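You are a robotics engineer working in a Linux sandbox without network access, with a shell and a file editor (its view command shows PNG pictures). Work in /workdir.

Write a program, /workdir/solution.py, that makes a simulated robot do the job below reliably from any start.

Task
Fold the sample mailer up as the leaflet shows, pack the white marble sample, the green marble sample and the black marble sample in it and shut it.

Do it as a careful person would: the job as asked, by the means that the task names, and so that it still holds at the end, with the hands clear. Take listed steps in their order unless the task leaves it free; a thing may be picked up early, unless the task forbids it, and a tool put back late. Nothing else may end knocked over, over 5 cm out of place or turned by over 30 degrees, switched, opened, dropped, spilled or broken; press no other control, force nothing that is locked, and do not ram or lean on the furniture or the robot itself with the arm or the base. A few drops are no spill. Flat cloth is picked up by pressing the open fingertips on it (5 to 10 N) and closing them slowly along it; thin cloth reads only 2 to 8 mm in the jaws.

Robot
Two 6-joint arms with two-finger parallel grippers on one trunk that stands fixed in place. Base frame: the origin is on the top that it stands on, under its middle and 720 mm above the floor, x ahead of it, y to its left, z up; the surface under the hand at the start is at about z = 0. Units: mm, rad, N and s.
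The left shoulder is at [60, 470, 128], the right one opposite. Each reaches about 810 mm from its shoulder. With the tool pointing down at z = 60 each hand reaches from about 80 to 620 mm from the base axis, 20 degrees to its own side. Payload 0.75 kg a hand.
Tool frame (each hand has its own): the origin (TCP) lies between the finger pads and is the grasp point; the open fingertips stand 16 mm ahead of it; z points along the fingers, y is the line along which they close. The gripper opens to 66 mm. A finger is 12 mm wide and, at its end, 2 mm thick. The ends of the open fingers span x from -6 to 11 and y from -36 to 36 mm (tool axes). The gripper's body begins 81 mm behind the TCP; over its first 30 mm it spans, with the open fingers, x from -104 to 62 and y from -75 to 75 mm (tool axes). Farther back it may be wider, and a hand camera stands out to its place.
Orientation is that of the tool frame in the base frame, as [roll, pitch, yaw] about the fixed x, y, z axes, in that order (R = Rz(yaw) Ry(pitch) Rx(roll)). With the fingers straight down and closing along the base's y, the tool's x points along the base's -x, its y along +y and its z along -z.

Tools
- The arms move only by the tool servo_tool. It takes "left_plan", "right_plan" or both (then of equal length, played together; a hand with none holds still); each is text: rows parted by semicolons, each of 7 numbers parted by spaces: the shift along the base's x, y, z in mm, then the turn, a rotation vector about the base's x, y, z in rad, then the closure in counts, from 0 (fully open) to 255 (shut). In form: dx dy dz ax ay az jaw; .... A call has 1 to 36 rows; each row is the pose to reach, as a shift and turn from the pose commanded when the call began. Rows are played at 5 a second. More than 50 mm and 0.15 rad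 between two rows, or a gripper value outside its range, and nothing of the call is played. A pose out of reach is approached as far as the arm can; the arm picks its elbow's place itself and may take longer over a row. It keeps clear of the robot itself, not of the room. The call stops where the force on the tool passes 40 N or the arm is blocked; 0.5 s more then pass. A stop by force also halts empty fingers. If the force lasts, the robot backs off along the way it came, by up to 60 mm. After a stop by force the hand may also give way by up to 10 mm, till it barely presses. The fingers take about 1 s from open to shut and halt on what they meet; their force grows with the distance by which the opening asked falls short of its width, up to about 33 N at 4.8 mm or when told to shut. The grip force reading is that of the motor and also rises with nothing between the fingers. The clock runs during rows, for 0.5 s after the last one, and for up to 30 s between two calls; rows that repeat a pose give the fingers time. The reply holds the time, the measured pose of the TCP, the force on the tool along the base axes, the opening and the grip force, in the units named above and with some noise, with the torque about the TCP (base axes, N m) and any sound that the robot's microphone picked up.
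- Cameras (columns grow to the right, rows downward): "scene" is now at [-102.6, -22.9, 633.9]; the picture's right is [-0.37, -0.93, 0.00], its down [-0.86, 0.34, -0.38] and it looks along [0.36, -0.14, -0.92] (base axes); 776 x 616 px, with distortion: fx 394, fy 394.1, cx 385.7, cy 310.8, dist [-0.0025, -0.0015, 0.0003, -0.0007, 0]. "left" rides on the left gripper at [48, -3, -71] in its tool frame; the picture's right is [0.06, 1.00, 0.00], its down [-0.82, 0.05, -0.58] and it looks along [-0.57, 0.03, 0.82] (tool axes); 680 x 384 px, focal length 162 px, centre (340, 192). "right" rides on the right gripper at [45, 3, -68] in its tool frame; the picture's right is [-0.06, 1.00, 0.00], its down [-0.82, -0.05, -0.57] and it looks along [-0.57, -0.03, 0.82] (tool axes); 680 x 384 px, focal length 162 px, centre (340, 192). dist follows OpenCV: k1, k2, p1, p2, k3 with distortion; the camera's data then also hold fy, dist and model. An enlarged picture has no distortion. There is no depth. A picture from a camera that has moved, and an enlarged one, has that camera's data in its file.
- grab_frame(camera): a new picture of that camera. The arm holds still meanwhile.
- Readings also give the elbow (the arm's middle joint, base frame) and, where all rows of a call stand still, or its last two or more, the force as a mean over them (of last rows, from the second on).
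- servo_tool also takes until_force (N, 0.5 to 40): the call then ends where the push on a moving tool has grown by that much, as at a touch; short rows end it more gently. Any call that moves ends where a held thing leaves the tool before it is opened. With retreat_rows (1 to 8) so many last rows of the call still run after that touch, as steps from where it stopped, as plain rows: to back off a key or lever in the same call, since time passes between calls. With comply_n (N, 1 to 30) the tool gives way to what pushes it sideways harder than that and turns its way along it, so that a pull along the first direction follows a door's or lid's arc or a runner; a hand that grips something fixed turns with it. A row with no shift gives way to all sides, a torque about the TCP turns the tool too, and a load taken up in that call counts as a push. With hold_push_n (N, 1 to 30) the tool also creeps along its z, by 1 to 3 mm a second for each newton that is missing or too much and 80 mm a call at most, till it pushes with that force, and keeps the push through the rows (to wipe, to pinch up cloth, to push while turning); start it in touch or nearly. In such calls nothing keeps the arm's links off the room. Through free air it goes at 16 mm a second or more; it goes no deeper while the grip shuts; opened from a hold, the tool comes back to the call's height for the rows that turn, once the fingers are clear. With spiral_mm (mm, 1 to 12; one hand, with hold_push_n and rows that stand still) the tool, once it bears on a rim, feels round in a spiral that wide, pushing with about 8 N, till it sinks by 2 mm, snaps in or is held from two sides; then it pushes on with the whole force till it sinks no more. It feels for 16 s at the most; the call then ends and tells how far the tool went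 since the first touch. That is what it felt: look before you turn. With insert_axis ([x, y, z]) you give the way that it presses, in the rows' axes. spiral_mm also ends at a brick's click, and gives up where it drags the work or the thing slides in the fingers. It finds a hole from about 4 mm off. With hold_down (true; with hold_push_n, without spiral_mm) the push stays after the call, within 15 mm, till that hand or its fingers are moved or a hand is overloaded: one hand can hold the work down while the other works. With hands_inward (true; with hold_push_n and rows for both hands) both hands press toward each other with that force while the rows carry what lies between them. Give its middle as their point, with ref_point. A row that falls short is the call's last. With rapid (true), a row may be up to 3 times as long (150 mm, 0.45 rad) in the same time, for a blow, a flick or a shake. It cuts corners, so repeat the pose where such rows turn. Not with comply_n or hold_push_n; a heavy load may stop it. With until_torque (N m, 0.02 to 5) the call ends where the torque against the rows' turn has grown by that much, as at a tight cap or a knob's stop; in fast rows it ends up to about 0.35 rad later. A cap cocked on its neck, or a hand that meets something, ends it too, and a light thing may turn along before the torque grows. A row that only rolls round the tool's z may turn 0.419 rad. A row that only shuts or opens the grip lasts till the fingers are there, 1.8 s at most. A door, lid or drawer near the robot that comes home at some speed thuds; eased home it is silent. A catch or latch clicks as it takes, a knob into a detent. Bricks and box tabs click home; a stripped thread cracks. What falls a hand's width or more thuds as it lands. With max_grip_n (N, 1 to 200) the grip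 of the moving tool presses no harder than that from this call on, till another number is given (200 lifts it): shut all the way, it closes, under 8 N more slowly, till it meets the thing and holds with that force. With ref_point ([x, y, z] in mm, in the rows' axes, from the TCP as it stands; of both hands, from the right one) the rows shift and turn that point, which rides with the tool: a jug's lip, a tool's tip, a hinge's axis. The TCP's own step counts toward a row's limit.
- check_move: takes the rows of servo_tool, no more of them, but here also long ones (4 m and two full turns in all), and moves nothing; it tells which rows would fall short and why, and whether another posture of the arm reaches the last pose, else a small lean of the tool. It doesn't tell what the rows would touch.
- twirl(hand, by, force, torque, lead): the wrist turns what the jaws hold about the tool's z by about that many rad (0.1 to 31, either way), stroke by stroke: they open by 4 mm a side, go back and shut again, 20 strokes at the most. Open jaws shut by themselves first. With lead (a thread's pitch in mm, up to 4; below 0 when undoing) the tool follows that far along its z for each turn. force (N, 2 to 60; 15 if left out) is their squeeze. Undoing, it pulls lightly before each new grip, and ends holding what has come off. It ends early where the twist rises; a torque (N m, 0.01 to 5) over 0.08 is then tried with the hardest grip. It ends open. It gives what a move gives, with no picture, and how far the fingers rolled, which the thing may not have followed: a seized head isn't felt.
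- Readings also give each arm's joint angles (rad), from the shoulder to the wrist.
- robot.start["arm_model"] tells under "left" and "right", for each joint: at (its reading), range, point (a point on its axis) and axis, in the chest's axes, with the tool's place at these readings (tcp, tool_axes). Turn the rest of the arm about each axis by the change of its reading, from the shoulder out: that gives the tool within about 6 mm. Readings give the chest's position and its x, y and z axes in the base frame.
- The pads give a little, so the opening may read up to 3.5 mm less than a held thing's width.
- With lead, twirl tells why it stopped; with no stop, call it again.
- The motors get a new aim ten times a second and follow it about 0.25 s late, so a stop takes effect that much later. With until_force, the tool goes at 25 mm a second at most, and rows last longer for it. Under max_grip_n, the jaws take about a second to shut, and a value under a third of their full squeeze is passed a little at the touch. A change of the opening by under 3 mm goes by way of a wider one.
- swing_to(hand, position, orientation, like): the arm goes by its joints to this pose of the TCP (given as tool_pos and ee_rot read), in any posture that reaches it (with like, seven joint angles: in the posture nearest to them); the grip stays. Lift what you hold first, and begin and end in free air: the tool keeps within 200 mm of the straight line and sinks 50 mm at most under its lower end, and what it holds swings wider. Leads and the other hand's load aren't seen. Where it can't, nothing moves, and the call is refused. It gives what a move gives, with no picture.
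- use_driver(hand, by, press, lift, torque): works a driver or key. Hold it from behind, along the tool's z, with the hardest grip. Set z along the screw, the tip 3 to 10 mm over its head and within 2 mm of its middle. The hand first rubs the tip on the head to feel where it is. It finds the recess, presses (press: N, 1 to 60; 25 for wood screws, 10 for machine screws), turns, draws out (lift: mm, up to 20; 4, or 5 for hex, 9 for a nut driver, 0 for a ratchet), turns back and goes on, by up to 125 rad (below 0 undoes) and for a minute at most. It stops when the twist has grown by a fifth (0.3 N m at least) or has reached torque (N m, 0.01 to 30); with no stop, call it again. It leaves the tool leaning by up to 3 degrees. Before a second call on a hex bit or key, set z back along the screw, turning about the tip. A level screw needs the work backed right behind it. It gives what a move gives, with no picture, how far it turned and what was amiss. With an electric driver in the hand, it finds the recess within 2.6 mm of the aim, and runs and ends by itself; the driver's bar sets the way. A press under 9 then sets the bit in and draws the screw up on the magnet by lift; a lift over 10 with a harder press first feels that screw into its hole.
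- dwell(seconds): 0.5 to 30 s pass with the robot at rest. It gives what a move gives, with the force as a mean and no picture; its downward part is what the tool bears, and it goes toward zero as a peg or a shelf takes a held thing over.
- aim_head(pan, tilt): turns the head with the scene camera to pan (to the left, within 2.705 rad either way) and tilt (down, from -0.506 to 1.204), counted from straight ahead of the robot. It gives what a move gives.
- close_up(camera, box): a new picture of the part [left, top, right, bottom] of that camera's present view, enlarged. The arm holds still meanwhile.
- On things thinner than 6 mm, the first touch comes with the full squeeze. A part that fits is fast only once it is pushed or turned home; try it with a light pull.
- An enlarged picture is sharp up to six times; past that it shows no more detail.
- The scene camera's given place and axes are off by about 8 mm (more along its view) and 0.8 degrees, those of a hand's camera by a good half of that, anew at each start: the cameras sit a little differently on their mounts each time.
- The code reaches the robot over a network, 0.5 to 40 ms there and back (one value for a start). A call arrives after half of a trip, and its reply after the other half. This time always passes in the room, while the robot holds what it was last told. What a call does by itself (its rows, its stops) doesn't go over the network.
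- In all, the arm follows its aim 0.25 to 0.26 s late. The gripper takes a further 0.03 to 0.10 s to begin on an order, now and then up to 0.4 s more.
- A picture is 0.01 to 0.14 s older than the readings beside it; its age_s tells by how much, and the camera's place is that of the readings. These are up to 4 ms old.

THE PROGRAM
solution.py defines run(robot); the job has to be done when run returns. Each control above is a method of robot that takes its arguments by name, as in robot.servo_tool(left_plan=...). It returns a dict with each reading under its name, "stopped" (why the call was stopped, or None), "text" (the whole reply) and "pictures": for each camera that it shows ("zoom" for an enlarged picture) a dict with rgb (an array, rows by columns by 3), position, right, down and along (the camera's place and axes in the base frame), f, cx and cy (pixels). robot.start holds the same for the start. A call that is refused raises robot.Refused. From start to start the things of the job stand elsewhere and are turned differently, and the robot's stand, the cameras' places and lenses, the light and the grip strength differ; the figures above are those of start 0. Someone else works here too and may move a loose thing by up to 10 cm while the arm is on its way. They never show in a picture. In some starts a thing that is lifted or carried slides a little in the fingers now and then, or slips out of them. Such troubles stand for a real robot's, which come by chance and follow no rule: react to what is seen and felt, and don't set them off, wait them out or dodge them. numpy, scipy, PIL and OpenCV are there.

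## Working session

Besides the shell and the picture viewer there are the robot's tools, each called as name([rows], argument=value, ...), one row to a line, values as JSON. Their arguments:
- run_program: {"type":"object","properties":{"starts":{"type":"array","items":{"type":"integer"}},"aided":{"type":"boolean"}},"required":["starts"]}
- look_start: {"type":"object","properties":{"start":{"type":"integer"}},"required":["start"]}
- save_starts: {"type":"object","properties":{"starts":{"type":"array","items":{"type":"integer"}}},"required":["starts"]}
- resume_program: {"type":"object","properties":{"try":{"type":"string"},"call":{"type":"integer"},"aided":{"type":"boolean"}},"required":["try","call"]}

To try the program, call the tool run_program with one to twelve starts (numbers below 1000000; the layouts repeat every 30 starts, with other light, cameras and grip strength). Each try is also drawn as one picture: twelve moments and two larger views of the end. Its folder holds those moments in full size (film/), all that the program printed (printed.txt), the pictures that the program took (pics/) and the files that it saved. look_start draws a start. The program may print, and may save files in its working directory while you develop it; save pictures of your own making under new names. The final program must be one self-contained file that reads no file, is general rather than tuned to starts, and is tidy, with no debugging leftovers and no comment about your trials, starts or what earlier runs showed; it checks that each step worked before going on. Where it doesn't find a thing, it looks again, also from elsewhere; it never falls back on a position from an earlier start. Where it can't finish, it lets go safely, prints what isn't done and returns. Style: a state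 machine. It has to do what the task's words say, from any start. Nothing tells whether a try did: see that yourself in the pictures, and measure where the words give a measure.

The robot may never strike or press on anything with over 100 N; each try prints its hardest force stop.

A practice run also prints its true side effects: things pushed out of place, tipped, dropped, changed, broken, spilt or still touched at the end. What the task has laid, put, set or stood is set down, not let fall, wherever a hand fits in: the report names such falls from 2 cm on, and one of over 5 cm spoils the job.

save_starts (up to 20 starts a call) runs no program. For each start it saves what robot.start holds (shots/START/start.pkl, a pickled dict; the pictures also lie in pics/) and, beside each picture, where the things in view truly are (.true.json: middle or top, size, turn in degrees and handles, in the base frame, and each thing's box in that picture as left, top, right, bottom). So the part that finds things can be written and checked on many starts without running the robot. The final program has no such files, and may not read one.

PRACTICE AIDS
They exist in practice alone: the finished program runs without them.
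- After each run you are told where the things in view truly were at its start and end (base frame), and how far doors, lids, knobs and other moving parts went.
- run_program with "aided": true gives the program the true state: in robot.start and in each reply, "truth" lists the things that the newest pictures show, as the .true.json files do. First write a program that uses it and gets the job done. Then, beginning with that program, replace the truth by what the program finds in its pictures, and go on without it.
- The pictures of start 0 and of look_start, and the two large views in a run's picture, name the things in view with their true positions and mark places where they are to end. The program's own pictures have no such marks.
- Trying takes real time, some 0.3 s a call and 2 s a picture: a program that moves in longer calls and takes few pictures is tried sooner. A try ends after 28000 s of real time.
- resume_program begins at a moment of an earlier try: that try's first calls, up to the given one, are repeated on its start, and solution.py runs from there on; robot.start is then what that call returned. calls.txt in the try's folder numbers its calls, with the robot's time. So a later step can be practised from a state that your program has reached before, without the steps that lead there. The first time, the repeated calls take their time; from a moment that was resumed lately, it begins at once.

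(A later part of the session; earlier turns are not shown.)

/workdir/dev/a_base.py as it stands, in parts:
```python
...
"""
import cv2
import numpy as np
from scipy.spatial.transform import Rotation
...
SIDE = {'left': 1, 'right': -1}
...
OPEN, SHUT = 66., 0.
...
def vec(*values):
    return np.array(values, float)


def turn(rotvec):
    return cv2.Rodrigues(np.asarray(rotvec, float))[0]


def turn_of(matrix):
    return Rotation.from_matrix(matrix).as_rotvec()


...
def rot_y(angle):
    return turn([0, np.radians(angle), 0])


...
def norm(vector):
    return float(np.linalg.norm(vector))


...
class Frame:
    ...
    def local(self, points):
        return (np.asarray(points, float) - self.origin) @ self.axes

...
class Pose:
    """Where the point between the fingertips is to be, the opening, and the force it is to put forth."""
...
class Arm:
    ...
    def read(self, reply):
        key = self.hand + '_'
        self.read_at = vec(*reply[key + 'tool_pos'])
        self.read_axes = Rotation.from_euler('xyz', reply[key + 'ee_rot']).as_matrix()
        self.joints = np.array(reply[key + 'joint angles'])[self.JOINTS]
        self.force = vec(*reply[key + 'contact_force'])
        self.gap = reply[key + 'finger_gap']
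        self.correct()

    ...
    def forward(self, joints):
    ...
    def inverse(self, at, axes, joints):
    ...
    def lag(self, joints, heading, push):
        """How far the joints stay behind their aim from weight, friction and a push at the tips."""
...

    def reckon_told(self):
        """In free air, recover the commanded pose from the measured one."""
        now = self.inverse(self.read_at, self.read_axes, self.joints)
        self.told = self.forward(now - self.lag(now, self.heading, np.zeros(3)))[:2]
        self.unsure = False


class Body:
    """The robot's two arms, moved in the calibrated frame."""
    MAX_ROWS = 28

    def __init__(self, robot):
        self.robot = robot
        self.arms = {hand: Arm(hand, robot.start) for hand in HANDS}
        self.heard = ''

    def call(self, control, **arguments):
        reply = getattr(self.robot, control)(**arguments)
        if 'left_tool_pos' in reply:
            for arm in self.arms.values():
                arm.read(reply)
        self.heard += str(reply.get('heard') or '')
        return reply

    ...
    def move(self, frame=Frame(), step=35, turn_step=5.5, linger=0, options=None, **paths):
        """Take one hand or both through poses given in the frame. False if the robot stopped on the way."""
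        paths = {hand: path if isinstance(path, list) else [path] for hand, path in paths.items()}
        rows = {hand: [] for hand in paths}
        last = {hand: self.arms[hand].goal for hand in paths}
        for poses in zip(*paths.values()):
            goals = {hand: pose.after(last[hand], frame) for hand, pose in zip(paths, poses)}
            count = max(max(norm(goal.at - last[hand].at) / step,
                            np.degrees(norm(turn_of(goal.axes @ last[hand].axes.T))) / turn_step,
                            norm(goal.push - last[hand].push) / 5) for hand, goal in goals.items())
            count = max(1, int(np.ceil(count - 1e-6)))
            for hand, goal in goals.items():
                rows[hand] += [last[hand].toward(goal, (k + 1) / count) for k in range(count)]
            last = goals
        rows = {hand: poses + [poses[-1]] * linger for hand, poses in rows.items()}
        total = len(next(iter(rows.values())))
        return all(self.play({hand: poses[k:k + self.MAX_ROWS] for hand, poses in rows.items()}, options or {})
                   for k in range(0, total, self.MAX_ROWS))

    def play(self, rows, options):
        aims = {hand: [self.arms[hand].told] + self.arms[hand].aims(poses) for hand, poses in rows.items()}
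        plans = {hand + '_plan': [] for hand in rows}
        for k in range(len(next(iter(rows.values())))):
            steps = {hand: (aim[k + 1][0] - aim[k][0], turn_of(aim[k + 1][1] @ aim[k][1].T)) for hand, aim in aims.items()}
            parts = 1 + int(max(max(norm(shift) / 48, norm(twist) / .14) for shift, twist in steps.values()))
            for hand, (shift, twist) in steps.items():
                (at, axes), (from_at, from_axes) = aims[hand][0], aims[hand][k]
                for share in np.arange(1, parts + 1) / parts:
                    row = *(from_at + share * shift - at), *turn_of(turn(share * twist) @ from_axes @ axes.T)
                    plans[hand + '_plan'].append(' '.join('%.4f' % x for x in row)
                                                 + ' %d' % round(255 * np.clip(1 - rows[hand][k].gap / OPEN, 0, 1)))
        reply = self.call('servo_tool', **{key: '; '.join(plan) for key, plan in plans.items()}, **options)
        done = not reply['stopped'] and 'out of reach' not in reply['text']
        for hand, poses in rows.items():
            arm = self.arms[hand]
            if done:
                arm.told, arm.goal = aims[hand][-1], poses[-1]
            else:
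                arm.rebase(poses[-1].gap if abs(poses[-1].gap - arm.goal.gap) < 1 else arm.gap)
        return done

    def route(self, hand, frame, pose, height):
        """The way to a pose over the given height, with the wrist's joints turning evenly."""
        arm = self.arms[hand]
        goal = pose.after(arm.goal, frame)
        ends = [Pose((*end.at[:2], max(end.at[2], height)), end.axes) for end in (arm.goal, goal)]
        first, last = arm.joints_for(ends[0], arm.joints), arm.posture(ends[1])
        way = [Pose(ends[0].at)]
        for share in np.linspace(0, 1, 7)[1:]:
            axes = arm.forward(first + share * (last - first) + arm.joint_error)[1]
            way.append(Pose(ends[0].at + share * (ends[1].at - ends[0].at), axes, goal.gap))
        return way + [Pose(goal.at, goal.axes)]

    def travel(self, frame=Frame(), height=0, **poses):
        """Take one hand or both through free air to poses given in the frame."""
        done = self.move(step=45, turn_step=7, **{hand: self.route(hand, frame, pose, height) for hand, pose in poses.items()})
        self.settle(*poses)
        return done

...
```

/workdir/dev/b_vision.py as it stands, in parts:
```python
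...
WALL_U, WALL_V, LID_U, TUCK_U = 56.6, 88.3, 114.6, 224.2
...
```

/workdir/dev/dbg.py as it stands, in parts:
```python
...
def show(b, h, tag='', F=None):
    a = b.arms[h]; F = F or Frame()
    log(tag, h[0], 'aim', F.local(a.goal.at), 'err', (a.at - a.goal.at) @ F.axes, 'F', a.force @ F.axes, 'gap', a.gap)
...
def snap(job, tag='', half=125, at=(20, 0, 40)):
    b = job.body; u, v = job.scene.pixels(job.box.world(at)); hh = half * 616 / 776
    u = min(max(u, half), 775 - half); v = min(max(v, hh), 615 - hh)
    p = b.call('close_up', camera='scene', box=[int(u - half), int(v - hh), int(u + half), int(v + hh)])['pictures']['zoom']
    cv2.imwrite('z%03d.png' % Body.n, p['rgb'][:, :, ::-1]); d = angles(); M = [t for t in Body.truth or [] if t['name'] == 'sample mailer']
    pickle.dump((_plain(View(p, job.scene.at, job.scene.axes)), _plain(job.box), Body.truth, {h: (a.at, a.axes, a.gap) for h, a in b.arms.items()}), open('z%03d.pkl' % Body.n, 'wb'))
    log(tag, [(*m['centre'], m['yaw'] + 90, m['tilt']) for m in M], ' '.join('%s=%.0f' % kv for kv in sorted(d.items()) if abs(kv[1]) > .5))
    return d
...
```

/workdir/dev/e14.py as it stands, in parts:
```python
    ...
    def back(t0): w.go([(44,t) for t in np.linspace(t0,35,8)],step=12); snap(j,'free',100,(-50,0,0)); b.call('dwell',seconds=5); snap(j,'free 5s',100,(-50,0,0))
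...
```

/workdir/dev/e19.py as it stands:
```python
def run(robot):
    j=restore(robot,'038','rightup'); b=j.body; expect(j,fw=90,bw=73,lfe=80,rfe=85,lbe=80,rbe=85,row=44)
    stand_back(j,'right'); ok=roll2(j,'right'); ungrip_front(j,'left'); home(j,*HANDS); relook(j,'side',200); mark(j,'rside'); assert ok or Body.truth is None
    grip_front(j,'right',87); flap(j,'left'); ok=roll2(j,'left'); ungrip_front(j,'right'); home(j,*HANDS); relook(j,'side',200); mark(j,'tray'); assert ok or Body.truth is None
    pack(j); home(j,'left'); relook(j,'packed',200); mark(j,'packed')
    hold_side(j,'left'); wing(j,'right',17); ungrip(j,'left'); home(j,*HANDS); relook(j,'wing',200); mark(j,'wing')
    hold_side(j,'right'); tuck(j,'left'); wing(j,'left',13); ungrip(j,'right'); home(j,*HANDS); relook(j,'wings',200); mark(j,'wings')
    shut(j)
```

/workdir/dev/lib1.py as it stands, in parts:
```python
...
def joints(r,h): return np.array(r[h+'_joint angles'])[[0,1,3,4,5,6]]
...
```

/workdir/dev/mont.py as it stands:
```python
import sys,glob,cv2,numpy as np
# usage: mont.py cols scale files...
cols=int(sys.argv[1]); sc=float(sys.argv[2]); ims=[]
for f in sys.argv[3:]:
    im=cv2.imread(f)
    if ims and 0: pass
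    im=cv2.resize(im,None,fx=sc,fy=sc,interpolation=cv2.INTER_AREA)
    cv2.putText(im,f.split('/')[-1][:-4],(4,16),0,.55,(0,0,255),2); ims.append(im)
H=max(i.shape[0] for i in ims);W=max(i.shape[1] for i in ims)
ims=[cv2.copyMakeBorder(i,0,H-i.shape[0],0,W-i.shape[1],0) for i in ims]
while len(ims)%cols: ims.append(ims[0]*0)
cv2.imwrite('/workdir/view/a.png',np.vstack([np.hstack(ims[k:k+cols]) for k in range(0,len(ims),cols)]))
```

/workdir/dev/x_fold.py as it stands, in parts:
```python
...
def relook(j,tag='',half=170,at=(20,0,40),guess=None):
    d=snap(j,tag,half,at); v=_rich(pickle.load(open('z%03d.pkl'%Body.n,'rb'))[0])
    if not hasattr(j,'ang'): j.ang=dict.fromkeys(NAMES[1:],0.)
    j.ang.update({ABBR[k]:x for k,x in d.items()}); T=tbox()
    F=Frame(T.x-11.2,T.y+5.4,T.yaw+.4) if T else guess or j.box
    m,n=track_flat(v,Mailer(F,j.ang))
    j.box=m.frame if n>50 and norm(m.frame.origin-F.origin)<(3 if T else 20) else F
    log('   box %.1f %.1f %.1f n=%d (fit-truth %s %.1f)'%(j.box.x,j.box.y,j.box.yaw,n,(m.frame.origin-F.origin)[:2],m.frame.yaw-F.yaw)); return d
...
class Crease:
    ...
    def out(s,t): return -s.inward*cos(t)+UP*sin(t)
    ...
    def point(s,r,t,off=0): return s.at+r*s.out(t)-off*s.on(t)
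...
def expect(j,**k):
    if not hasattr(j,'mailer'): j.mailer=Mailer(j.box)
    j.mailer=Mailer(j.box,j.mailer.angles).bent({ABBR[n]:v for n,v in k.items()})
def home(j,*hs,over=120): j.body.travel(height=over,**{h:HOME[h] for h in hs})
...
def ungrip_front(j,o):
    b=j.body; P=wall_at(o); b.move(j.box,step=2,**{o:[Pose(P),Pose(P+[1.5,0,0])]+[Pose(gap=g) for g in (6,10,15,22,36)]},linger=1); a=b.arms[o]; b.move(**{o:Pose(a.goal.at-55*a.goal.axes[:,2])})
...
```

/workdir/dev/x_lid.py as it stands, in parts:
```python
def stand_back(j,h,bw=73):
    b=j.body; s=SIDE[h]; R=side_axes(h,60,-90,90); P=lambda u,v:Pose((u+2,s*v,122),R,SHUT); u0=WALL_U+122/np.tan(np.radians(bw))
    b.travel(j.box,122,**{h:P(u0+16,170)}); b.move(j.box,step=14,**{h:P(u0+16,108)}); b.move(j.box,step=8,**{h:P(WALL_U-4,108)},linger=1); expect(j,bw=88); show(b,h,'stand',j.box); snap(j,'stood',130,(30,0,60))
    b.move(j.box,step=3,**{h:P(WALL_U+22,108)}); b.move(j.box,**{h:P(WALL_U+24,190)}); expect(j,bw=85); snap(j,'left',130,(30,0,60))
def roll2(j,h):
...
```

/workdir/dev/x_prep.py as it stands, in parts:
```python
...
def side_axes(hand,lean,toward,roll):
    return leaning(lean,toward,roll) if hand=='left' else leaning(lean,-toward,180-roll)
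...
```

```bash
cd /workdir; python3 - <<'EOF'
import re
p='dev/a_base.py'; s=open(p).read()
s=s.replace('''        self.force = vec(*reply[key + 'contact_force'])
''','''        self.force, self.torque = vec(*reply[key + 'contact_force']), vec(*reply[key + 'ft_torque'])
''')
old=s[s.index('    def reckon_told(self):'):s.index('class Body:')]
s=s.replace(old,'''    def reckon_told(self):
        """In free air, recover the commanded pose from the measured one."""
        now = self.inverse(self.read_at, self.read_axes, self.joints)
        self.told = self.forward(now - self.lag(now, self.heading, np.zeros(3)))[:2]
        self.unsure = False

    def after_stop(self):
        """Recover the commanded pose from the measured one and the load on the joints."""
        now = self.inverse(self.read_at, self.read_axes, self.joints)
        self.told = self.forward(now - self.lag(now, np.zeros(6), -self.force))[:2]
        self.bias, self.unsure = np.zeros(6), True


''')
old=s[s.index('    def play(self, rows, options):'):s.index('    def route(self')]
s=s.replace(old,'''    def play(self, rows, options):
        """Play rows of poses in one call. A stop for a lost touch is noted, and the rest is played then."""
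        aims = {hand: [self.arms[hand].told] + self.arms[hand].aims(poses) for hand, poses in rows.items()}
        plans, sources = {hand + '_plan': [] for hand in rows}, []
        for k in range(len(next(iter(rows.values())))):
            steps = {hand: (aim[k + 1][0] - aim[k][0], turn_of(aim[k + 1][1] @ aim[k][1].T)) for hand, aim in aims.items()}
            parts = 1 + int(max(max(norm(shift) / 48, norm(twist) / .14) for shift, twist in steps.values()))
            sources += [k] * parts
            for hand, (shift, twist) in steps.items():
                (at, axes), (from_at, from_axes) = aims[hand][0], aims[hand][k]
                for share in np.arange(1, parts + 1) / parts:
                    row = *(from_at + share * shift - at), *turn_of(turn(share * twist) @ from_axes @ axes.T)
                    plans[hand + '_plan'].append(' '.join('%.4f' % x for x in row)
                                                 + ' %d' % round(255 * np.clip(1 - rows[hand][k].gap / OPEN, 0, 1)))
        reply = self.call('servo_tool', **{key: '; '.join(plan) for key, plan in plans.items()}, **options)
        for hand, poses in rows.items():
            self.arms[hand].told, self.arms[hand].goal = aims[hand][-1], poses[-1]
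        if not reply['stopped']:
            short = [hand for hand in rows if hand + ' hand out of reach' in reply['text']]
            for hand in short:
                self.arms[hand].after_stop()
            return not short
        for arm in self.arms.values():
            arm.after_stop()
        row = re.search(r'stopped in row (\\d+)', reply['text'])
        if 'left the tool' in reply['text'] and row and self.slips < 3:
            self.slips += 1
            rest = {hand: poses[sources[min(int(row[1]), len(sources)) - 1]:] for hand, poses in rows.items()}
            count = len(next(iter(rest.values())))
            return self.play({hand: rest.get(hand, [arm.goal] * count) for hand, arm in self.arms.items()}, options)
        for arm in self.arms.values():
            arm.goal = Pose(arm.at, arm.axes, arm.goal.gap if arm.goal.gap < 1 and arm.gap < 40 else arm.gap)
        return False

''')
s=s.replace("        self.heard = ''\n","        self.heard, self.slips = '', 0\n")
s=s.replace("        total = len(next(iter(rows.values())))\n","        total, self.slips = len(next(iter(rows.values()))), 0\n")
s=s.replace("import cv2\n","import re\n\nimport cv2\n")
open(p,'w').write(s)
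EOF
cat >> dev/x_lid.py <<'EOF'
def grip_tuck2(j,o,bw,to=89):
    b=j.body; back=Crease((WALL_U,SIDE[o]*48),180); r=TUCK_U-WALL_U+22
    def P(x,gap,dv=0,f=0): return Pose(back.point(r,x)+[0,SIDE[o]*dv,0],rot_y(90-x)@side_axes(o,30,-90,90),gap,push=-f*back.out(x))
    b.travel(j.box,150,**{o:P(bw,60,110)}); b.move(j.box,step=15,**{o:P(bw,60)}); b.move(j.box,**{o:[P(bw,g) for g in (45,30,20,10,0)]},linger=3)
    b.move(j.box,step=5,**{o:[P(bw,0,0,6),P(to,0,0,6)]},linger=1); expect(j,bw=to); show(b,o,'tuck',j.box)
def ungrip_tuck(j,o):
    b=j.body; a=b.arms[o]; b.move(**{o:[Pose(a.goal.at)]+[Pose(gap=g) for g in (6,10,15,22,36,50)]},linger=1); b.move(j.box,**{o:Pose(j.box.local(a.goal.at)+[0,SIDE[o]*110,0])})
def lock(j,h):
    b=j.body; s=SIDE[h]; b.heard=''
    def P(z,gap,f=0): return Pose((-15,s*85,z),side_axes(h,0,-90,180),gap,push=(0,0,-f))
    for k in range(3):
        b.move(j.box,step=2,linger=5,options=dict(max_grip_n=18),**{h:P(20,0)}); show(b,h,'medium',j.box); snap(j,'',90,(0,s*70,30))
        b.move(j.box,linger=1,**{h:P(20,16)}); b.move(j.box,linger=4,options=dict(max_grip_n=7),**{h:P(20,0)})
        b.move(j.box,step=2,linger=1,**{h:[P(19,0,6),P(16,0,10)]}); show(b,h,'down',j.box); snap(j,'',90,(0,s*70,30))
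        b.move(j.box,linger=3,**{h:P(18,20)})
        if 'click' in b.heard: break
    b.move(j.box,linger=1,options=dict(max_grip_n=200),**{h:P(18,32)}); b.move(j.box,**{h:P(80,32)}); snap(j,'free',110,(0,s*70,50)); return 'click' in b.heard
EOF
python3 - <<'EOF'
p='/workdir/dev/e19.py'; s=open(p).read()
s=s.replace("stand_back(j,'right'); ok=roll2(j,'right'); ungrip_front(j,'left');","ungrip_front(j,'left'); home(j,'left'); d=relook(j,'rel',200); grip_tuck2(j,'left',d.get('bw',73)); relook(j,'pulled',200); ok=roll2(j,'right'); ungrip_tuck(j,'left');")
open(p,'w').write(s)
EOF
dev/mk.sh a_base.py b_vision.py c_model.py dbg.py x_prep.py x_fold.py x_lid.py e19.py; dev/D | grep -v 'hand [12]'; grep -h 'bw=' runs/038*/log.txt | head -5 | cut -c1-200
```

```text
   r [-15. -73.  28.] q456 [ 0.1  0.9 -2.2]     body:right wing 10 body:lid 10
   r [-15. -80.  21.] q456 [ 0.1  1.1 -2.1] body:lid 10 body:right wing 10    
   r [-15. -85.  20.] q456 [ 0.1  1.1 -2.1] body:lid 10 body:right wing 10    
   r [-15. -85.  20.] q456 [ 0.1  1.1 -2.1] body:lid 10 body:right wing 10    
   r [-15. -85.  20.] q456 [ 0.1  1.1 -2.1] body:lid 10 body:right wing 10    
   r [-15. -85.  16.] q456 [ 0.1  1.  -2.1] body:lid 10 body:right wing 10    
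   r [-15. -85.  18.] q456 [ 0.1  1.1 -2.1] body:lid 10 body:right wing 10    
   r [-15. -85.  20.] q456 [ 0.1  1.1 -2.1] body:lid 10 body:right wing 10    
   r [-15. -85.  20.] q456 [ 0.1  1.1 -2.1] body:lid 10 body:right wing 10    
   r [-15. -85.  20.] q456 [ 0.1  1.1 -2.1] body:lid 10 body:right wing 10    
   r [-15. -85.  16.] q456 [ 0.1  1.  -2.1] body:lid 10 body:right wing 10    
   r [-15. -85.  18.] q456 [ 0.1  1.1 -2.1] body:lid 10 body:right wing 10    
   r [-15. -85.  20.] q456 [ 0.1  1.1 -2.1] body:lid 10 body:right wing 10    
   r [-15. -85.  20.] q456 [ 0.1  1.1 -2.1] body:lid 10 body:right wing 10    
   r [-15. -85.  20.] q456 [ 0.1  1.1 -2.1] body:lid 10 body:right wing 10    
   r [-15. -85.  16.] q456 [ 0.1  1.  -2.1] body:lid 10 body:right wing 10    
   r [-15. -85.  18.] q456 [ 0.1  1.1 -2.1] body:lid 10 body:right wing 10    
   r [-15. -85.  18.] q456 [ 0.1  1.1 -2.1] body:lid 10 body:right wing 10 
   r [-15. -85.  80.] q456 [ 0.1  1.2 -2.1] body:lid 10 body:right wing 10
   l [-15.  73.  28.] q456 [ 0.1  0.9 -2. ]    body:left wing 10 body:lid 10
   l [  6. -27.  85.] q456 [-0.2  1.4 -1.8] body:tuck 6
   l [  6. -27.  14.] q456 [-0.2  1.2 -1.8] body:lid 5 body:tuck 6
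   l [  6. -27.   7.] q456 [-0.2  1.2 -1.8] body:lid 5
   l [  6. -27.   7.] q456 [-0.2  1.2 -1.8] body:lid 5   
   l [  6. -27.  28.] q456 [-0.2  1.2 -1.8] body:lid 5  
   l [  0. -27.  90.] q456 [-0.2  1.4 -1.8] body:lid 9
   l [ 6. 27. 85.] q456 [-0.2  1.3 -1.9] body:tuck 6
   l [ 6. 27. 14.] q456 [-0.2  1.1 -1.8] body:lid 5 body:tuck 6
   l [ 6. 27.  7.] q456 [-0.2  1.  -1.8] body:lid 5
   l [ 6. 27.  7.] q456 [-0.2  1.  -1.8] body:lid 5   
   l [ 6. 27. 28.] q456 [-0.2  1.1 -1.8] body:lid 5  
   l [ 6. -0. 28.] q456 [-0.2  1.2 -1.8] body:lid 5
   l [ 6. -0.  8.] q456 [-0.2  1.1 -1.8] body:lid 5
   l [ 6. -0.  8.] q456 [-0.2  1.1 -1.8] body:lid 5
   l [ 0. -0. 90.] q456 [-0.2  1.3 -1.8] body:lid 8
   l [ 6. -0. 85.] q456 [-0.2  1.3 -1.8] body:tuck 6
   l [ 6. -0. 14.] q456 [-0.2  1.1 -1.8] body:lid 5 body:tuck 6
   l [6. 0. 7.] q456 [-0.2  1.1 -1.8] body:lid 5
   l [6. 0. 7.] q456 [-0.2  1.1 -1.8] body:lid 5
   l [ 6. -0. 28.] q456 [-0.2  1.2 -1.8] body:lid 5
   l [ 0. -0. 90.] q456 [-0.2  1.3 -1.8] body:lid 9
   l [ -6. 361. 192.] q456 [-0.   1.5  0.3] body:tuck 10
   r [-25. -85.  38.] q456 [-0.4  1.  -1.6] body:right wing 10
   r [-25. -85.  38.] q456 [-0.4  1.  -1.6] body:right wing 10    
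   r [-25. -85.  38.] q456 [-0.4  1.  -1.6] body:right wing 10    
   r [-25. -85.  38.] q456 [-0.4  1.  -1.6] body:right wing 10    
#460 tilted [(255.0, -8.0, 11.0, 0.0, 6)] bw=72 fw=90 lbe=77 lfe=79 low=6 rbe=72 rfe=81
#464 down [(258.0, -7.0, 2.0, 1.0, 0)] bw=72 fw=90 lbe=77 lfe=79 low=1 rbe=72 rfe=81 riw=2 row=6 rwt=3
#469  [(258.0, -7.0, 2.0, 1.0, 0)] bw=72 fw=90 lbe=77 lfe=79 low=1 rfe=86 riw=1 row=44 rwt=1
#477 roll [(258.0, -7.0, 2.0, 1.0, 0)] bw=72 fw=90 lbe=77 lfe=79 low=1 rbe=98 rfe=90 riw=14 row=90 rwt=55
#479 roll [(258.0, -7.0, 2.0, 1.0, 0)] bw=72 fw=90 lbe=77 lfe=79 low=1 rbe=96 rfe=90 riw=51 row=90 rwt=54
```

resume_program(try="038_start29", call=469, aided=true)

```text
start 29: the program ran to its end; ended at 1233 s after 263 calls; force stops 2, the hardest at 46 N; side effects: none; picture: runs/043_start29/film.png
truly, at the start (base frame, mm): sample mailer middle [56.0, -273.0, 2.0], turned -98.0 degrees; marble sample middle [264.0, -22.0, 8.0], turned -92.0 degrees; sample mailer inside top [60.0, -274.0, 3.0], turned -98.0 degrees; marble sample middle [400.0, -10.0, 8.0], turned -176.0 degrees; marble sample middle [221.0, 112.0, 8.0], turned -149.0 degrees; tumbler barrel middle [415.0, 425.0, 50.0], turned -90.0 degrees; thumb nut middle [395.0, 315.0, 8.0], turned 90.0 degrees; barrel lid middle [295.0, 315.0, 13.0], turned -90.0 degrees; tumbler frame middle [365.0, 663.0, 48.0], turned -90.0 degrees; leaflet middle [628.0, 640.0, 133.0], turned -90.0 degrees; sample mailer tuck flap middle [303.0, -308.0, 2.0], turned to -0.0 degrees (shut 90.0, open 0.0); leaflet middle [510.0, -277.0, 133.0], turned -85.0 degrees; sample mailer right lid wing middle [211.0, -394.0, 2.0], turned to 0.0 degrees (shut 90.0, open 0.0);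 sample mailer lid middle [223.0, -297.0, 2.0], turned to -0.0 degrees (shut 90.0, open 0.0); sample mailer right back ear middle [124.0, -394.0, 2.0], turned to 0.0 degrees (shut 90.0, open 0.0); sample mailer back wall middle [140.0, -285.0, 2.0], turned to -0.0 degrees (shut 90.0, open 0.0)
truly, at the end (base frame, mm): sample mailer middle [175.0, 0.0, 2.0], turned -86.0 degrees; sample mailer inside top [179.0, 1.0, 3.0], turned -86.0 degrees; marble sample middle [152.0, 277.0, 8.0], turned 90.0 degrees; marble sample middle [188.0, -9.0, 11.0], turned 3.0 degrees; barrel lid middle [295.0, 315.0, 13.0], turned -90.0 degrees; tumbler barrel middle [415.0, 425.0, 50.0], turned -90.0 degrees; thumb nut middle [395.0, 315.0, 8.0], turned 90.0 degrees; bearing block middle [240.0, 585.0, 14.0], turned -93.0 degrees; bearing block middle [240.0, 645.0, 14.0], turned -80.0 degrees; leaflet middle [540.0, -282.0, 133.0], turned -92.0 degrees; sample mailer left lid wing middle [180.0, 99.0, 96.0], turned to -13.5 degrees (shut 90.0, open 0.0); sample mailer left wall top middle [169.0, 85.0, 59.0], turned to 91.8 degrees (shut 90.0, open 0.0); sample mailer left back ear middle [200.0, 88.0, 29.0], turned to 89.5 degrees (shut 90.0, open 0.0); sample mailer left outer wall middle [168.0, 89.0, 31.0], turned to 89.5 degrees (shut 90.0, open 0.0); bearing block middle [240.0, 705.0, 14.0], turned -98.0 degrees; sample mailer left inner wall middle [169.0, 82.0, 31.0], turned to 87.4 degrees (shut 90.0, open 0.0)
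truly, parts that move: sample mailer tuck flap turns from 90 (shut) to 0 (open) degrees: -0 at the start, -1.5 to 4 on the way, -1.5 at the end; sample mailer right lid wing turns from 90 (shut) to 0 (open) degrees: 0 at the start, -6.5 to 39.8 on the way, -6.5 at the end; sample mailer lid turns from 90 (shut) to 0 (open) degrees: -0 at the start, -0.8 to 88 on the way, 53.6 at the end; sample mailer right back ear turns from 90 (shut) to 0 (open) degrees: 0 at the start, 0 to 89.8 on the way, 89.5 at the end; sample mailer back wall turns from 90 (shut) to 0 (open) degrees: -0 at the start, -0 to 91.3 on the way, 91.3 at the end; sample mailer left front ear turns from 90 (shut) to 0 (open) degrees: 78.8 at the start, 78.8 to 90.1 on the way, 89.5 at the end; sample mailer front wall turns from 90 (shut) to 0 (open) degrees: 89.5 at the start, 83.7 to 89.5 on the way, 88.5 at the end; sample mailer right inner wall turns from 90 (shut) to 0 (open) degrees: 1.4 at the start, 1.3 to 110.3 on the way, 96.7 at the end
```

```bash
cd /workdir; dev/L 130 170
```

```text
/workdir/runs/043_start29
#475 rel @258,-7,0.0 bw=72 fw=87 rbe=72 rfe=83 riw=1 row=44 rwt=1
#475 box 247.1 -0.3 0.8 n=88 (fit-truth [0.3 1.3] 0.4)
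#482 tuck l aim [ 59.9 48. 191.1] err [ 1.9 2.2 -1. ] F [ 2.1 -2.2 8.1] gap 1.9
#483 pulled @250,-3,0.0 bw=82 l=4 lbe=77 rbe=76 rfe=81 riw=1 row=38 rwt=1 tf=3
#483 box 238.5 3.7 0.9 n=91 (fit-truth [-0.3 1.3] 0.5)
#487 upright @249,-2,0.0 bw=83 fw=84 l=4 rbe=89 rfe=89 riw=4 row=87 rwt=4 tf=3
#488 65 r aim [-15. -70.7 69. ] err [-0.2 2.7 0.8] F [1.1 1.2 3.3] gap 55.2
#489 roll @249,-2,0.0 bw=83 fw=84 l=3 rbe=89 rfe=89 riw=13 row=88 rwt=58 tf=3
#490 135 r aim [-15. -73.1 27.9] err [0.4 3.5 2.8] F [-1.8 -2.4 2.2] gap 42.5
#491 roll @249,-2,0.0 bw=84 fw=84 l=3 rbe=89 rfe=89 riw=41 row=88 rwt=89 tf=3
#492 160 r aim [-15. -79.8 20.8] err [0.7 3.2 2.4] F [-0.8 -1.5 2.2] gap 28.0
#493 roll @249,-2,0.0 bw=84 fw=84 l=2 rbe=89 rfe=89 riw=64 row=88 rwt=89 tf=3
#494 medium r aim [-15. -85. 20.] err [0.4 3.2 2.1] F [0.9 1.5 0.2] gap 16.4
#495 @249,-2,0.0 bw=84 fw=84 l=2 rbe=89 rfe=89 riw=92 row=89 rwt=78 tf=3
#498 down r aim [-15. -85. 16.] err [ 0.5 2.6 -3.3] F [ 1.2 5. 10.6] gap 17.2
#499 @249,-3,1.0 bw=84 fw=84 l=2 rbe=89 rfe=89 riw=95 row=89 rwt=76 tf=3
#501 medium r aim [-15. -85. 20.] err [-0.7 -2.2 -1.8] F [-0.9 0.6 0.4] gap 8.5
#502 [(248, -4, 4, 1, 2)] bw=86 fw=84 l=3 rbe=90 rfe=90 riw=110 row=90 rwt=70 tf=3
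#505 down r aim [-15. -85. 16.] err [ 0.1 -1.5 -2.7] F [-1. 0.7 13.7] gap 9.0
#506 @248,-3,1.0 bw=86 fw=84 l=-1 rbe=90 rfe=90 riw=103 row=90 rwt=77 tf=4
#508 medium r aim [-15. -85. 20.] err [-0.4 -0.9 -0.3] F [-1.1 -2.5 0.7] gap 8.5
#509 [(248, -3, 3, 0, 1)] bw=86 fw=84 l=1 rbe=90 rfe=90 riw=103 row=90 rwt=78 tf=3
#512 !! heard: click, click
#512 down r aim [-15. -85. 16.] err [ 0.2 -0.4 1.7] F [-0.5 -1.3 18.7] gap 8.5
#513 @248,-2,0.0 bw=85 fw=84 rbe=90 rfe=90 riw=101 row=90 rwt=80 tf=4
#517 free @248,-2,0.0 bw=85 fw=84 rbe=90 rfe=90 riw=99 row=90 rwt=80 tf=4
#523 side @248,-4,0.0 low=1
#523 box 236.4 2.2 0.5 n=51 (fit-truth [-0.4 0.8] 0.1)
#523 MARK rside
#526 grip r aim [-56.6 -48. 34. ] err [1. 2.3 1.9] F [-0.8 -2.7 0.8] gap 2.0
#528 tilt r aim [-56.6 -51.8 38. ] err [0.5 1.8 1.7] F [ 1.1 2.9 -0.7] gap 2.0
#529 tilted [(248, -4, 11, 0, 6)] bw=85 fw=89 lfe=79 rbe=90 rfe=90 riw=99 row=90 rwt=80
#530 under r 109.5 t 4.1 F [-1.4 2.8 0.7] hold [0.5 3.1 0. ] [-56.1 -50.2 39.8]
#532 press r aim [-56.6 -48. 35.6] err [ 1.3 0.2 -1.4] F [1.6 2.7 7.6] gap 2.1
#533 down @249,-5,0.0 fw=89 lbe=77 lfe=79 liw=2 low=5 lwt=2 rbe=90 rfe=90 riw=99 row=90 rwt=80
#534 raised r 107.2 t 88.3 F [0. 3. 0.6] hold [1.2 2.5 7.1] [-56.1 -48.1 34.4]
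#536 @249,-6,0.0 fw=88 lfe=89 liw=6 low=84 lwt=7 rbe=90 rfe=90 riw=99 row=90 rwt=80
#538 @249,-6,0.0 bw=85 fw=88 lfe=89 liw=1 low=44 lwt=1 rbe=90 rfe=90 riw=99 row=90 rwt=80
#538 MARK leftup
#542 upright @248,-6,0.0 fw=88 lfe=89 liw=4 low=86 lwt=4 rbe=90 rfe=90 riw=99 row=90 rwt=80
#543 65 l aim [-15. 70.7 69. ] err [ 0.5 -1.6 0. ] F [ 1.1 -0. 2.9] gap 54.2
#544 roll @248,-6,0.0 fw=88 lbe=89 lfe=90 liw=12 low=88 lwt=61 rfe=90 riw=99 row=90 rwt=80
#545 135 l aim [-15. 73.1 27.9] err [ 0.4 -3.8 3.3] F [-0.2 0.6 1.5] gap 44.6
#546 roll @248,-6,0.0 fw=88 lbe=90 lfe=90 liw=34 low=88 lwt=96 rbe=90 rfe=90 riw=99 row=90 rwt=80
#547 160 l aim [-15. 79.8 20.8] err [ 0.2 -4. 2.2] F [-0.5 0. 1.7] gap 28.6
#548 roll @248,-6,0.0 fw=88 lbe=90 lfe=89 liw=59 low=89 lwt=96 rbe=90 rfe=90 riw=99 row=90 rwt=80
#549 medium l aim [-15. 85. 20.] err [-1.1 -5. 3.5] F [ 0.7 -2.9 1.2] gap 17.2
#550 @247,-6,1.0 fw=88 lbe=89 lfe=89 liw=87 low=89 lwt=80 rbe=90 rfe=90 riw=99 row=90 rwt=80
#553 down l aim [-15. 85. 16.] err [-1.2 -5.3 -0.3] F [ 0.5 -8.9 12.8] gap 19.0
#554 @247,-6,1.0 fw=88 lbe=89 lfe=89 liw=89 low=89 lwt=80 rbe=90 rfe=90 riw=99 row=90 rwt=80
#556 medium l aim [-15. 85. 20.] err [-1.7 -1. 0.4] F [-2.3 2.3 -0.3] gap 8.4
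#557 @246,-6,1.0 fw=88 lbe=90 lfe=90 liw=110 low=90 lwt=70 rbe=90 rfe=90 riw=99 row=90 rwt=80
#560 !! heard: click, click
#560 down l aim [-15. 85. 16.] err [-1.3 -0.7 1.3] F [-1.6 -1.1 19.6] gap 8.6
#561 @245,-6,1.0 fw=88 lbe=90 lfe=90 liw=100 low=90 lwt=80 rbe=90 rfe=90 riw=99 row=90 rwt=80
#565 free @245,-6,1.0 fw=88 lbe=90 lfe=90 liw=98 low=90 lwt=81 rfe=90 riw=99 row=90 rwt=80
#571 side @249,-4,0.0 lfe=90 low=90 lwt=81
#571 box 237.8 1.4 0.4 n=8 (fit-truth [0. 1.1] 0.8)
#571 MARK tray
#572 [([152, 277, 8.0], 90.0), ([93, 268, 8.0], -91.0), ([33, 275, 8.0], 90.0)]
#576 !! stopped in row 4 (left hand): the force on the tool passed its limit at 46 N (the readings are from after the stop); the commanded pose is now the measured one
#577 got l aim [ 0.6 -1. 17.5] err [ 0.6 -0.7 0.3] F [ 0.3 0.4 -0.6] gap 0.0
#586 set l aim [ 6. -27. 7.] err [-2. 0.9 -0.4] F [-0.3 -0.6 0.9] gap 0.0
#590 packed @249,-4,0.0 bw=85 fw=89 lwt=81 rbe=90 rfe=90 riw=99 row=90 rwt=80 tf=2
#590 [([93, 268, 8.0], -91.0), ([152, 277, 8.0], 90.0), ([33, 275, 8.0], 90.0)]
#596 got l aim [ 1. -0. 5.] err [ 0.5 1.4 -0.1] F [0.4 0.7 2.4] gap 34.3
#603 set l aim [ 6. 27. 7.] err [-0.6 0.3 3.7] F [-0.5 0.5 8.7] gap 34.3
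#610 packed @249,2,0.0 bw=85 fw=89 liw=98 lwt=81 rfe=90 riw=99 row=90 rwt=80 tf=2
#610 [([262, 46, 11.0], 175.0), ([152, 277, 8.0], 90.0), ([33, 275, 8.0], 90.0)]
#614 !! stopped in row 4 (left hand): the force on the tool passed its limit at 44 N (the readings are from after the stop); the commanded pose is now the measured one
#615 got l aim [ 4.7 3.4 10.8] err [ 0.4 -0.2 1.1] F [-0.9 0.8 1.7] gap 34.2
#622 set l aim [ 6. -0. 7.] err [ 1.4 -1.9 8. ] F [ 0.3 2.3 10.1] gap 34.2
#626 packed @249,2,0.0 bw=85 fw=89 lwt=81 rbe=90 rfe=90 riw=99 row=90 rwt=80 tf=2
#626 [([262, 46, 11.0], 175.0), ([152, 277, 8.0], 90.0), ([260, -7, 11.0], 0.0)]
#631 packed @249,2,0.0 lfe=90 low=90 lwt=81
#631 box 237.8 7.4 0.4 n=11 (fit-truth [0. 1.1] 0.8)
#631 MARK packed
#636 press l aim [-25. 85. 36.7] err [-1. 1.9 -0.1] F [-2.3 3.2 14.2] gap 8.5
#641 15 @247,0,-1.0 bw=86 fw=89 lbe=90 lfe=90 liw=100 low=90 lwt=81 rbe=90 rlw=14 rwt=80
#643 35 [(246, 0, 2, -2, 1)] fw=89 lbe=90 lfe=90 liw=100 low=90 lwt=81 rbe=90 rlw=20 row=90 rwt=80
#645 95 [(246, 0, 4, -2, 1)] fw=89 l=14 lbe=90 lfe=90 liw=100 low=90 lwt=81 rbe=90 rlw=40 rwt=80
#647 135 [(250, 3, 3, 1, 1)] fw=89 l=17 lbe=90 lfe=90 liw=100 low=90 lwt=81 rbe=90 rlw=23 rwt=80
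#648 pinch r aim [ 56.5 -48. 108. ] err [ 8.6 -6.2 1.1] F [ 5. -1.4 -1. ] gap 16.9
#650 held @249,3,1.0 fw=89 l=12 lbe=90 lfe=90 liw=100 low=90 lwt=81 rbe=90 rlw=22 rwt=80
#653 free @238,-3,-6.0 bw=91 fw=89 lbe=90 lfe=90 liw=100 low=90 lwt=81 rbe=90 rlw=18 rwt=84
#661 wing @242,-2,-3.0 lfe=90 low=90 lwt=81 rlw=18
#661 box 230.8 3.4 -2.6 n=8 (fit-truth [-7.9 -0.4] -4.1)
#661 MARK wing
#666 press r aim [-25. -85. 38.] err [ 0.3 -0.5 -0. ] F [-0.2 -1. 10.4] gap 8.5
#671 tuck l aim [ 66.6 55. 195. ] err [ 0.4 1.8 -1.7] F [-0.1 0.1 0.9] gap 0.0
#673 20 @242,-3,-3.0 bw=91 fw=89 l=10 rbe=90 rfe=90 riw=97 rlw=18 row=90 rwt=84 tf=2
#675 50 @242,-3,-3.0 bw=91 fw=89 l=14 rbe=90 rfe=90 riw=97 rlw=18 row=90 rwt=84 tf=2
#677 105 @243,-3,-4.0 fw=89 l=18 lwt=81 rbe=90 rfe=90 riw=97 rlw=18 row=90 rwt=84 tf=2
#682 free @242,-3,-3.0 bw=91 fw=89 l=8 lwt=81 rbe=90 rfe=90 riw=97 rlw=18 row=90 rwt=84
#688 15 @242,-3,-3.0 fw=88 lbe=90 llw=6 low=90 lwt=81 rbe=90 rfe=90 riw=97 rlw=18 row=90 rwt=84
#690 35 @240,-2,-2.0 fw=88 lbe=90 llw=16 low=90 lwt=81 rbe=90 rfe=90 riw=97 rlw=18 row=90 rwt=84
#692 95 @240,-2,-2.0 fw=88 l=22 lbe=90 llw=26 lwt=84 rbe=90 rfe=90 riw=97 rlw=18 row=90 rwt=84
#694 135 @240,-2,-2.0 fw=88 l=25 lbe=90 llw=17 lwt=84 rbe=90 rfe=90 riw=97 rlw=17 row=90 rwt=84
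#695 pinch l aim [ 58.5 48. 108. ] err [2.8 2.8 0.2] F [2.3 1.4 2.7] gap 12.7
#697 held @240,-2,-2.0 fw=88 l=14 lbe=90 llw=15 lwt=84 rbe=90 rfe=90 riw=97 rlw=17 row=90 rwt=84
#700 free @230,2,3.0 bw=91 fw=88 lbe=90 llw=11 lwt=84 rbe=90 rfe=90 riw=97 rlw=14 row=90 rwt=84
#708 wings @237,-1,-1.0 lfe=90 llw=11 low=90 lwt=84 rlw=14
#708 box 225.8 4.4 -0.6 n=5 (fit-truth [ 0.9 -1.5] -5.9)
#708 MARK wings
#712 (8, 115, 26, 30) l aim [ 33.7 15. 155.1] err [3. 0.9 2. ] F [ 2.1 -3.8 1. ] gap 29.7
#713 @237,-1,-1.0 bw=91 l=21 lbe=90 lfe=90 liw=95 llw=11 low=90 lwt=84 rlw=14 rwt=83 tf=2
#714 (24, 115) l aim [ 7.9 15. 141. ] err [8.4 1.8 6.2] F [ 3.2 -2.6 2.8] gap 27.0
#715 @236,-1,-1.0 bw=91 fw=88 l=32 lbe=90 liw=95 llw=9 low=90 lwt=84 rlw=12 rwt=85 tf=2
#716 (40, 115) l aim [-10.5 15. 121.8] err [8.2 0. 9. ] F [ 3.3 -2.4 4.6] gap 32.1
#717 @209,-2,2.0 bw=91 fw=88 l=34 lbe=90 liw=95 llw=7 low=90 lwt=84 rlw=10 rwt=86 tf=2
#718 (56, 115, 24) l aim [-23.9 15. 101.2] err [ 8.1 -0.5 10. ] F [ 3.4 -3.2 4.5] gap 32.0
#719 @208,-2,2.0 bw=91 fw=88 l=52 lbe=90 liw=89 llw=-2 low=90 lwt=91 rlw=2 rwt=93 tf=2
#720 (75, 115, 20) l aim [-33. 15. 74.6] err [ 3.3 -1.8 3.6] F [1. 2. 4.2] gap 32.1
#721 @208,-2,2.0 bw=91 fw=88 l=83 lbe=90 lfe=90 liw=88 llw=-25 low=89 lwt=92 rwt=95 tf=2
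#723 @176,0,4.0 bw=91 fw=88 l=74 lbe=90 lfe=90 liw=88 llw=-20 low=90 lwt=92 rwt=95 tf=2
#724 down l aim [-61. 15. 60.] err [6.7 0.8 4.9] F [ 2.7 4.1 21.6] gap 65.7
#726 down @176,0,4.0 bw=91 fw=88 l=88 lbe=90 lfe=90 liw=88 llw=-28 low=89 lwt=92 rwt=95 tf=-2
#729 free @175,0,4.0 bw=91 fw=88 l=54 lbe=90 lfe=90 liw=87 llw=-14 low=90 lwt=92 rlw=-6 tf=-2
#732 end @175,0,4.0 lbe=90 llw=-14 low=90 lwt=92
```

```bash
cd /workdir; r=runs/043_start29; python3 dev/mont.py 3 0.5 $r/z626.png $r/z641.png $r/z643.png $r/z645.png $r/z647.png $r/z671.png $r/z673.png $r/z677.png $r/z732.png 2>&1 | tail -1; ls $r | grep png | tr '\n' ' ' | cut -c1-900
```

```text
film.png z475.png z483.png z487.png z489.png z491.png z493.png z495.png z499.png z502.png z506.png z509.png z513.png z517.png z523.png z529.png z533.png z536.png z538.png z542.png z544.png z546.png z548.png z550.png z554.png z557.png z561.png z565.png z571.png z590.png z610.png z626.png z631.png z641.png z643.png z645.png z647.png z650.png z653.png z661.png z673.png z675.png z677.png z682.png z688.png z690.png z692.png z694.png z697.png z700.png z708.png z713.png z715.png z717.png z719.png z721.png z723.png z726.png z729.png z732.png 
```

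```bash
cd /workdir; r=runs/043_start29; python3 dev/mont.py 3 0.55 $r/z626.png $r/z641.png $r/z643.png $r/z645.png $r/z647.png $r/z673.png $r/z677.png $r/z713.png $r/z732.png
```

```text
(no output)
```

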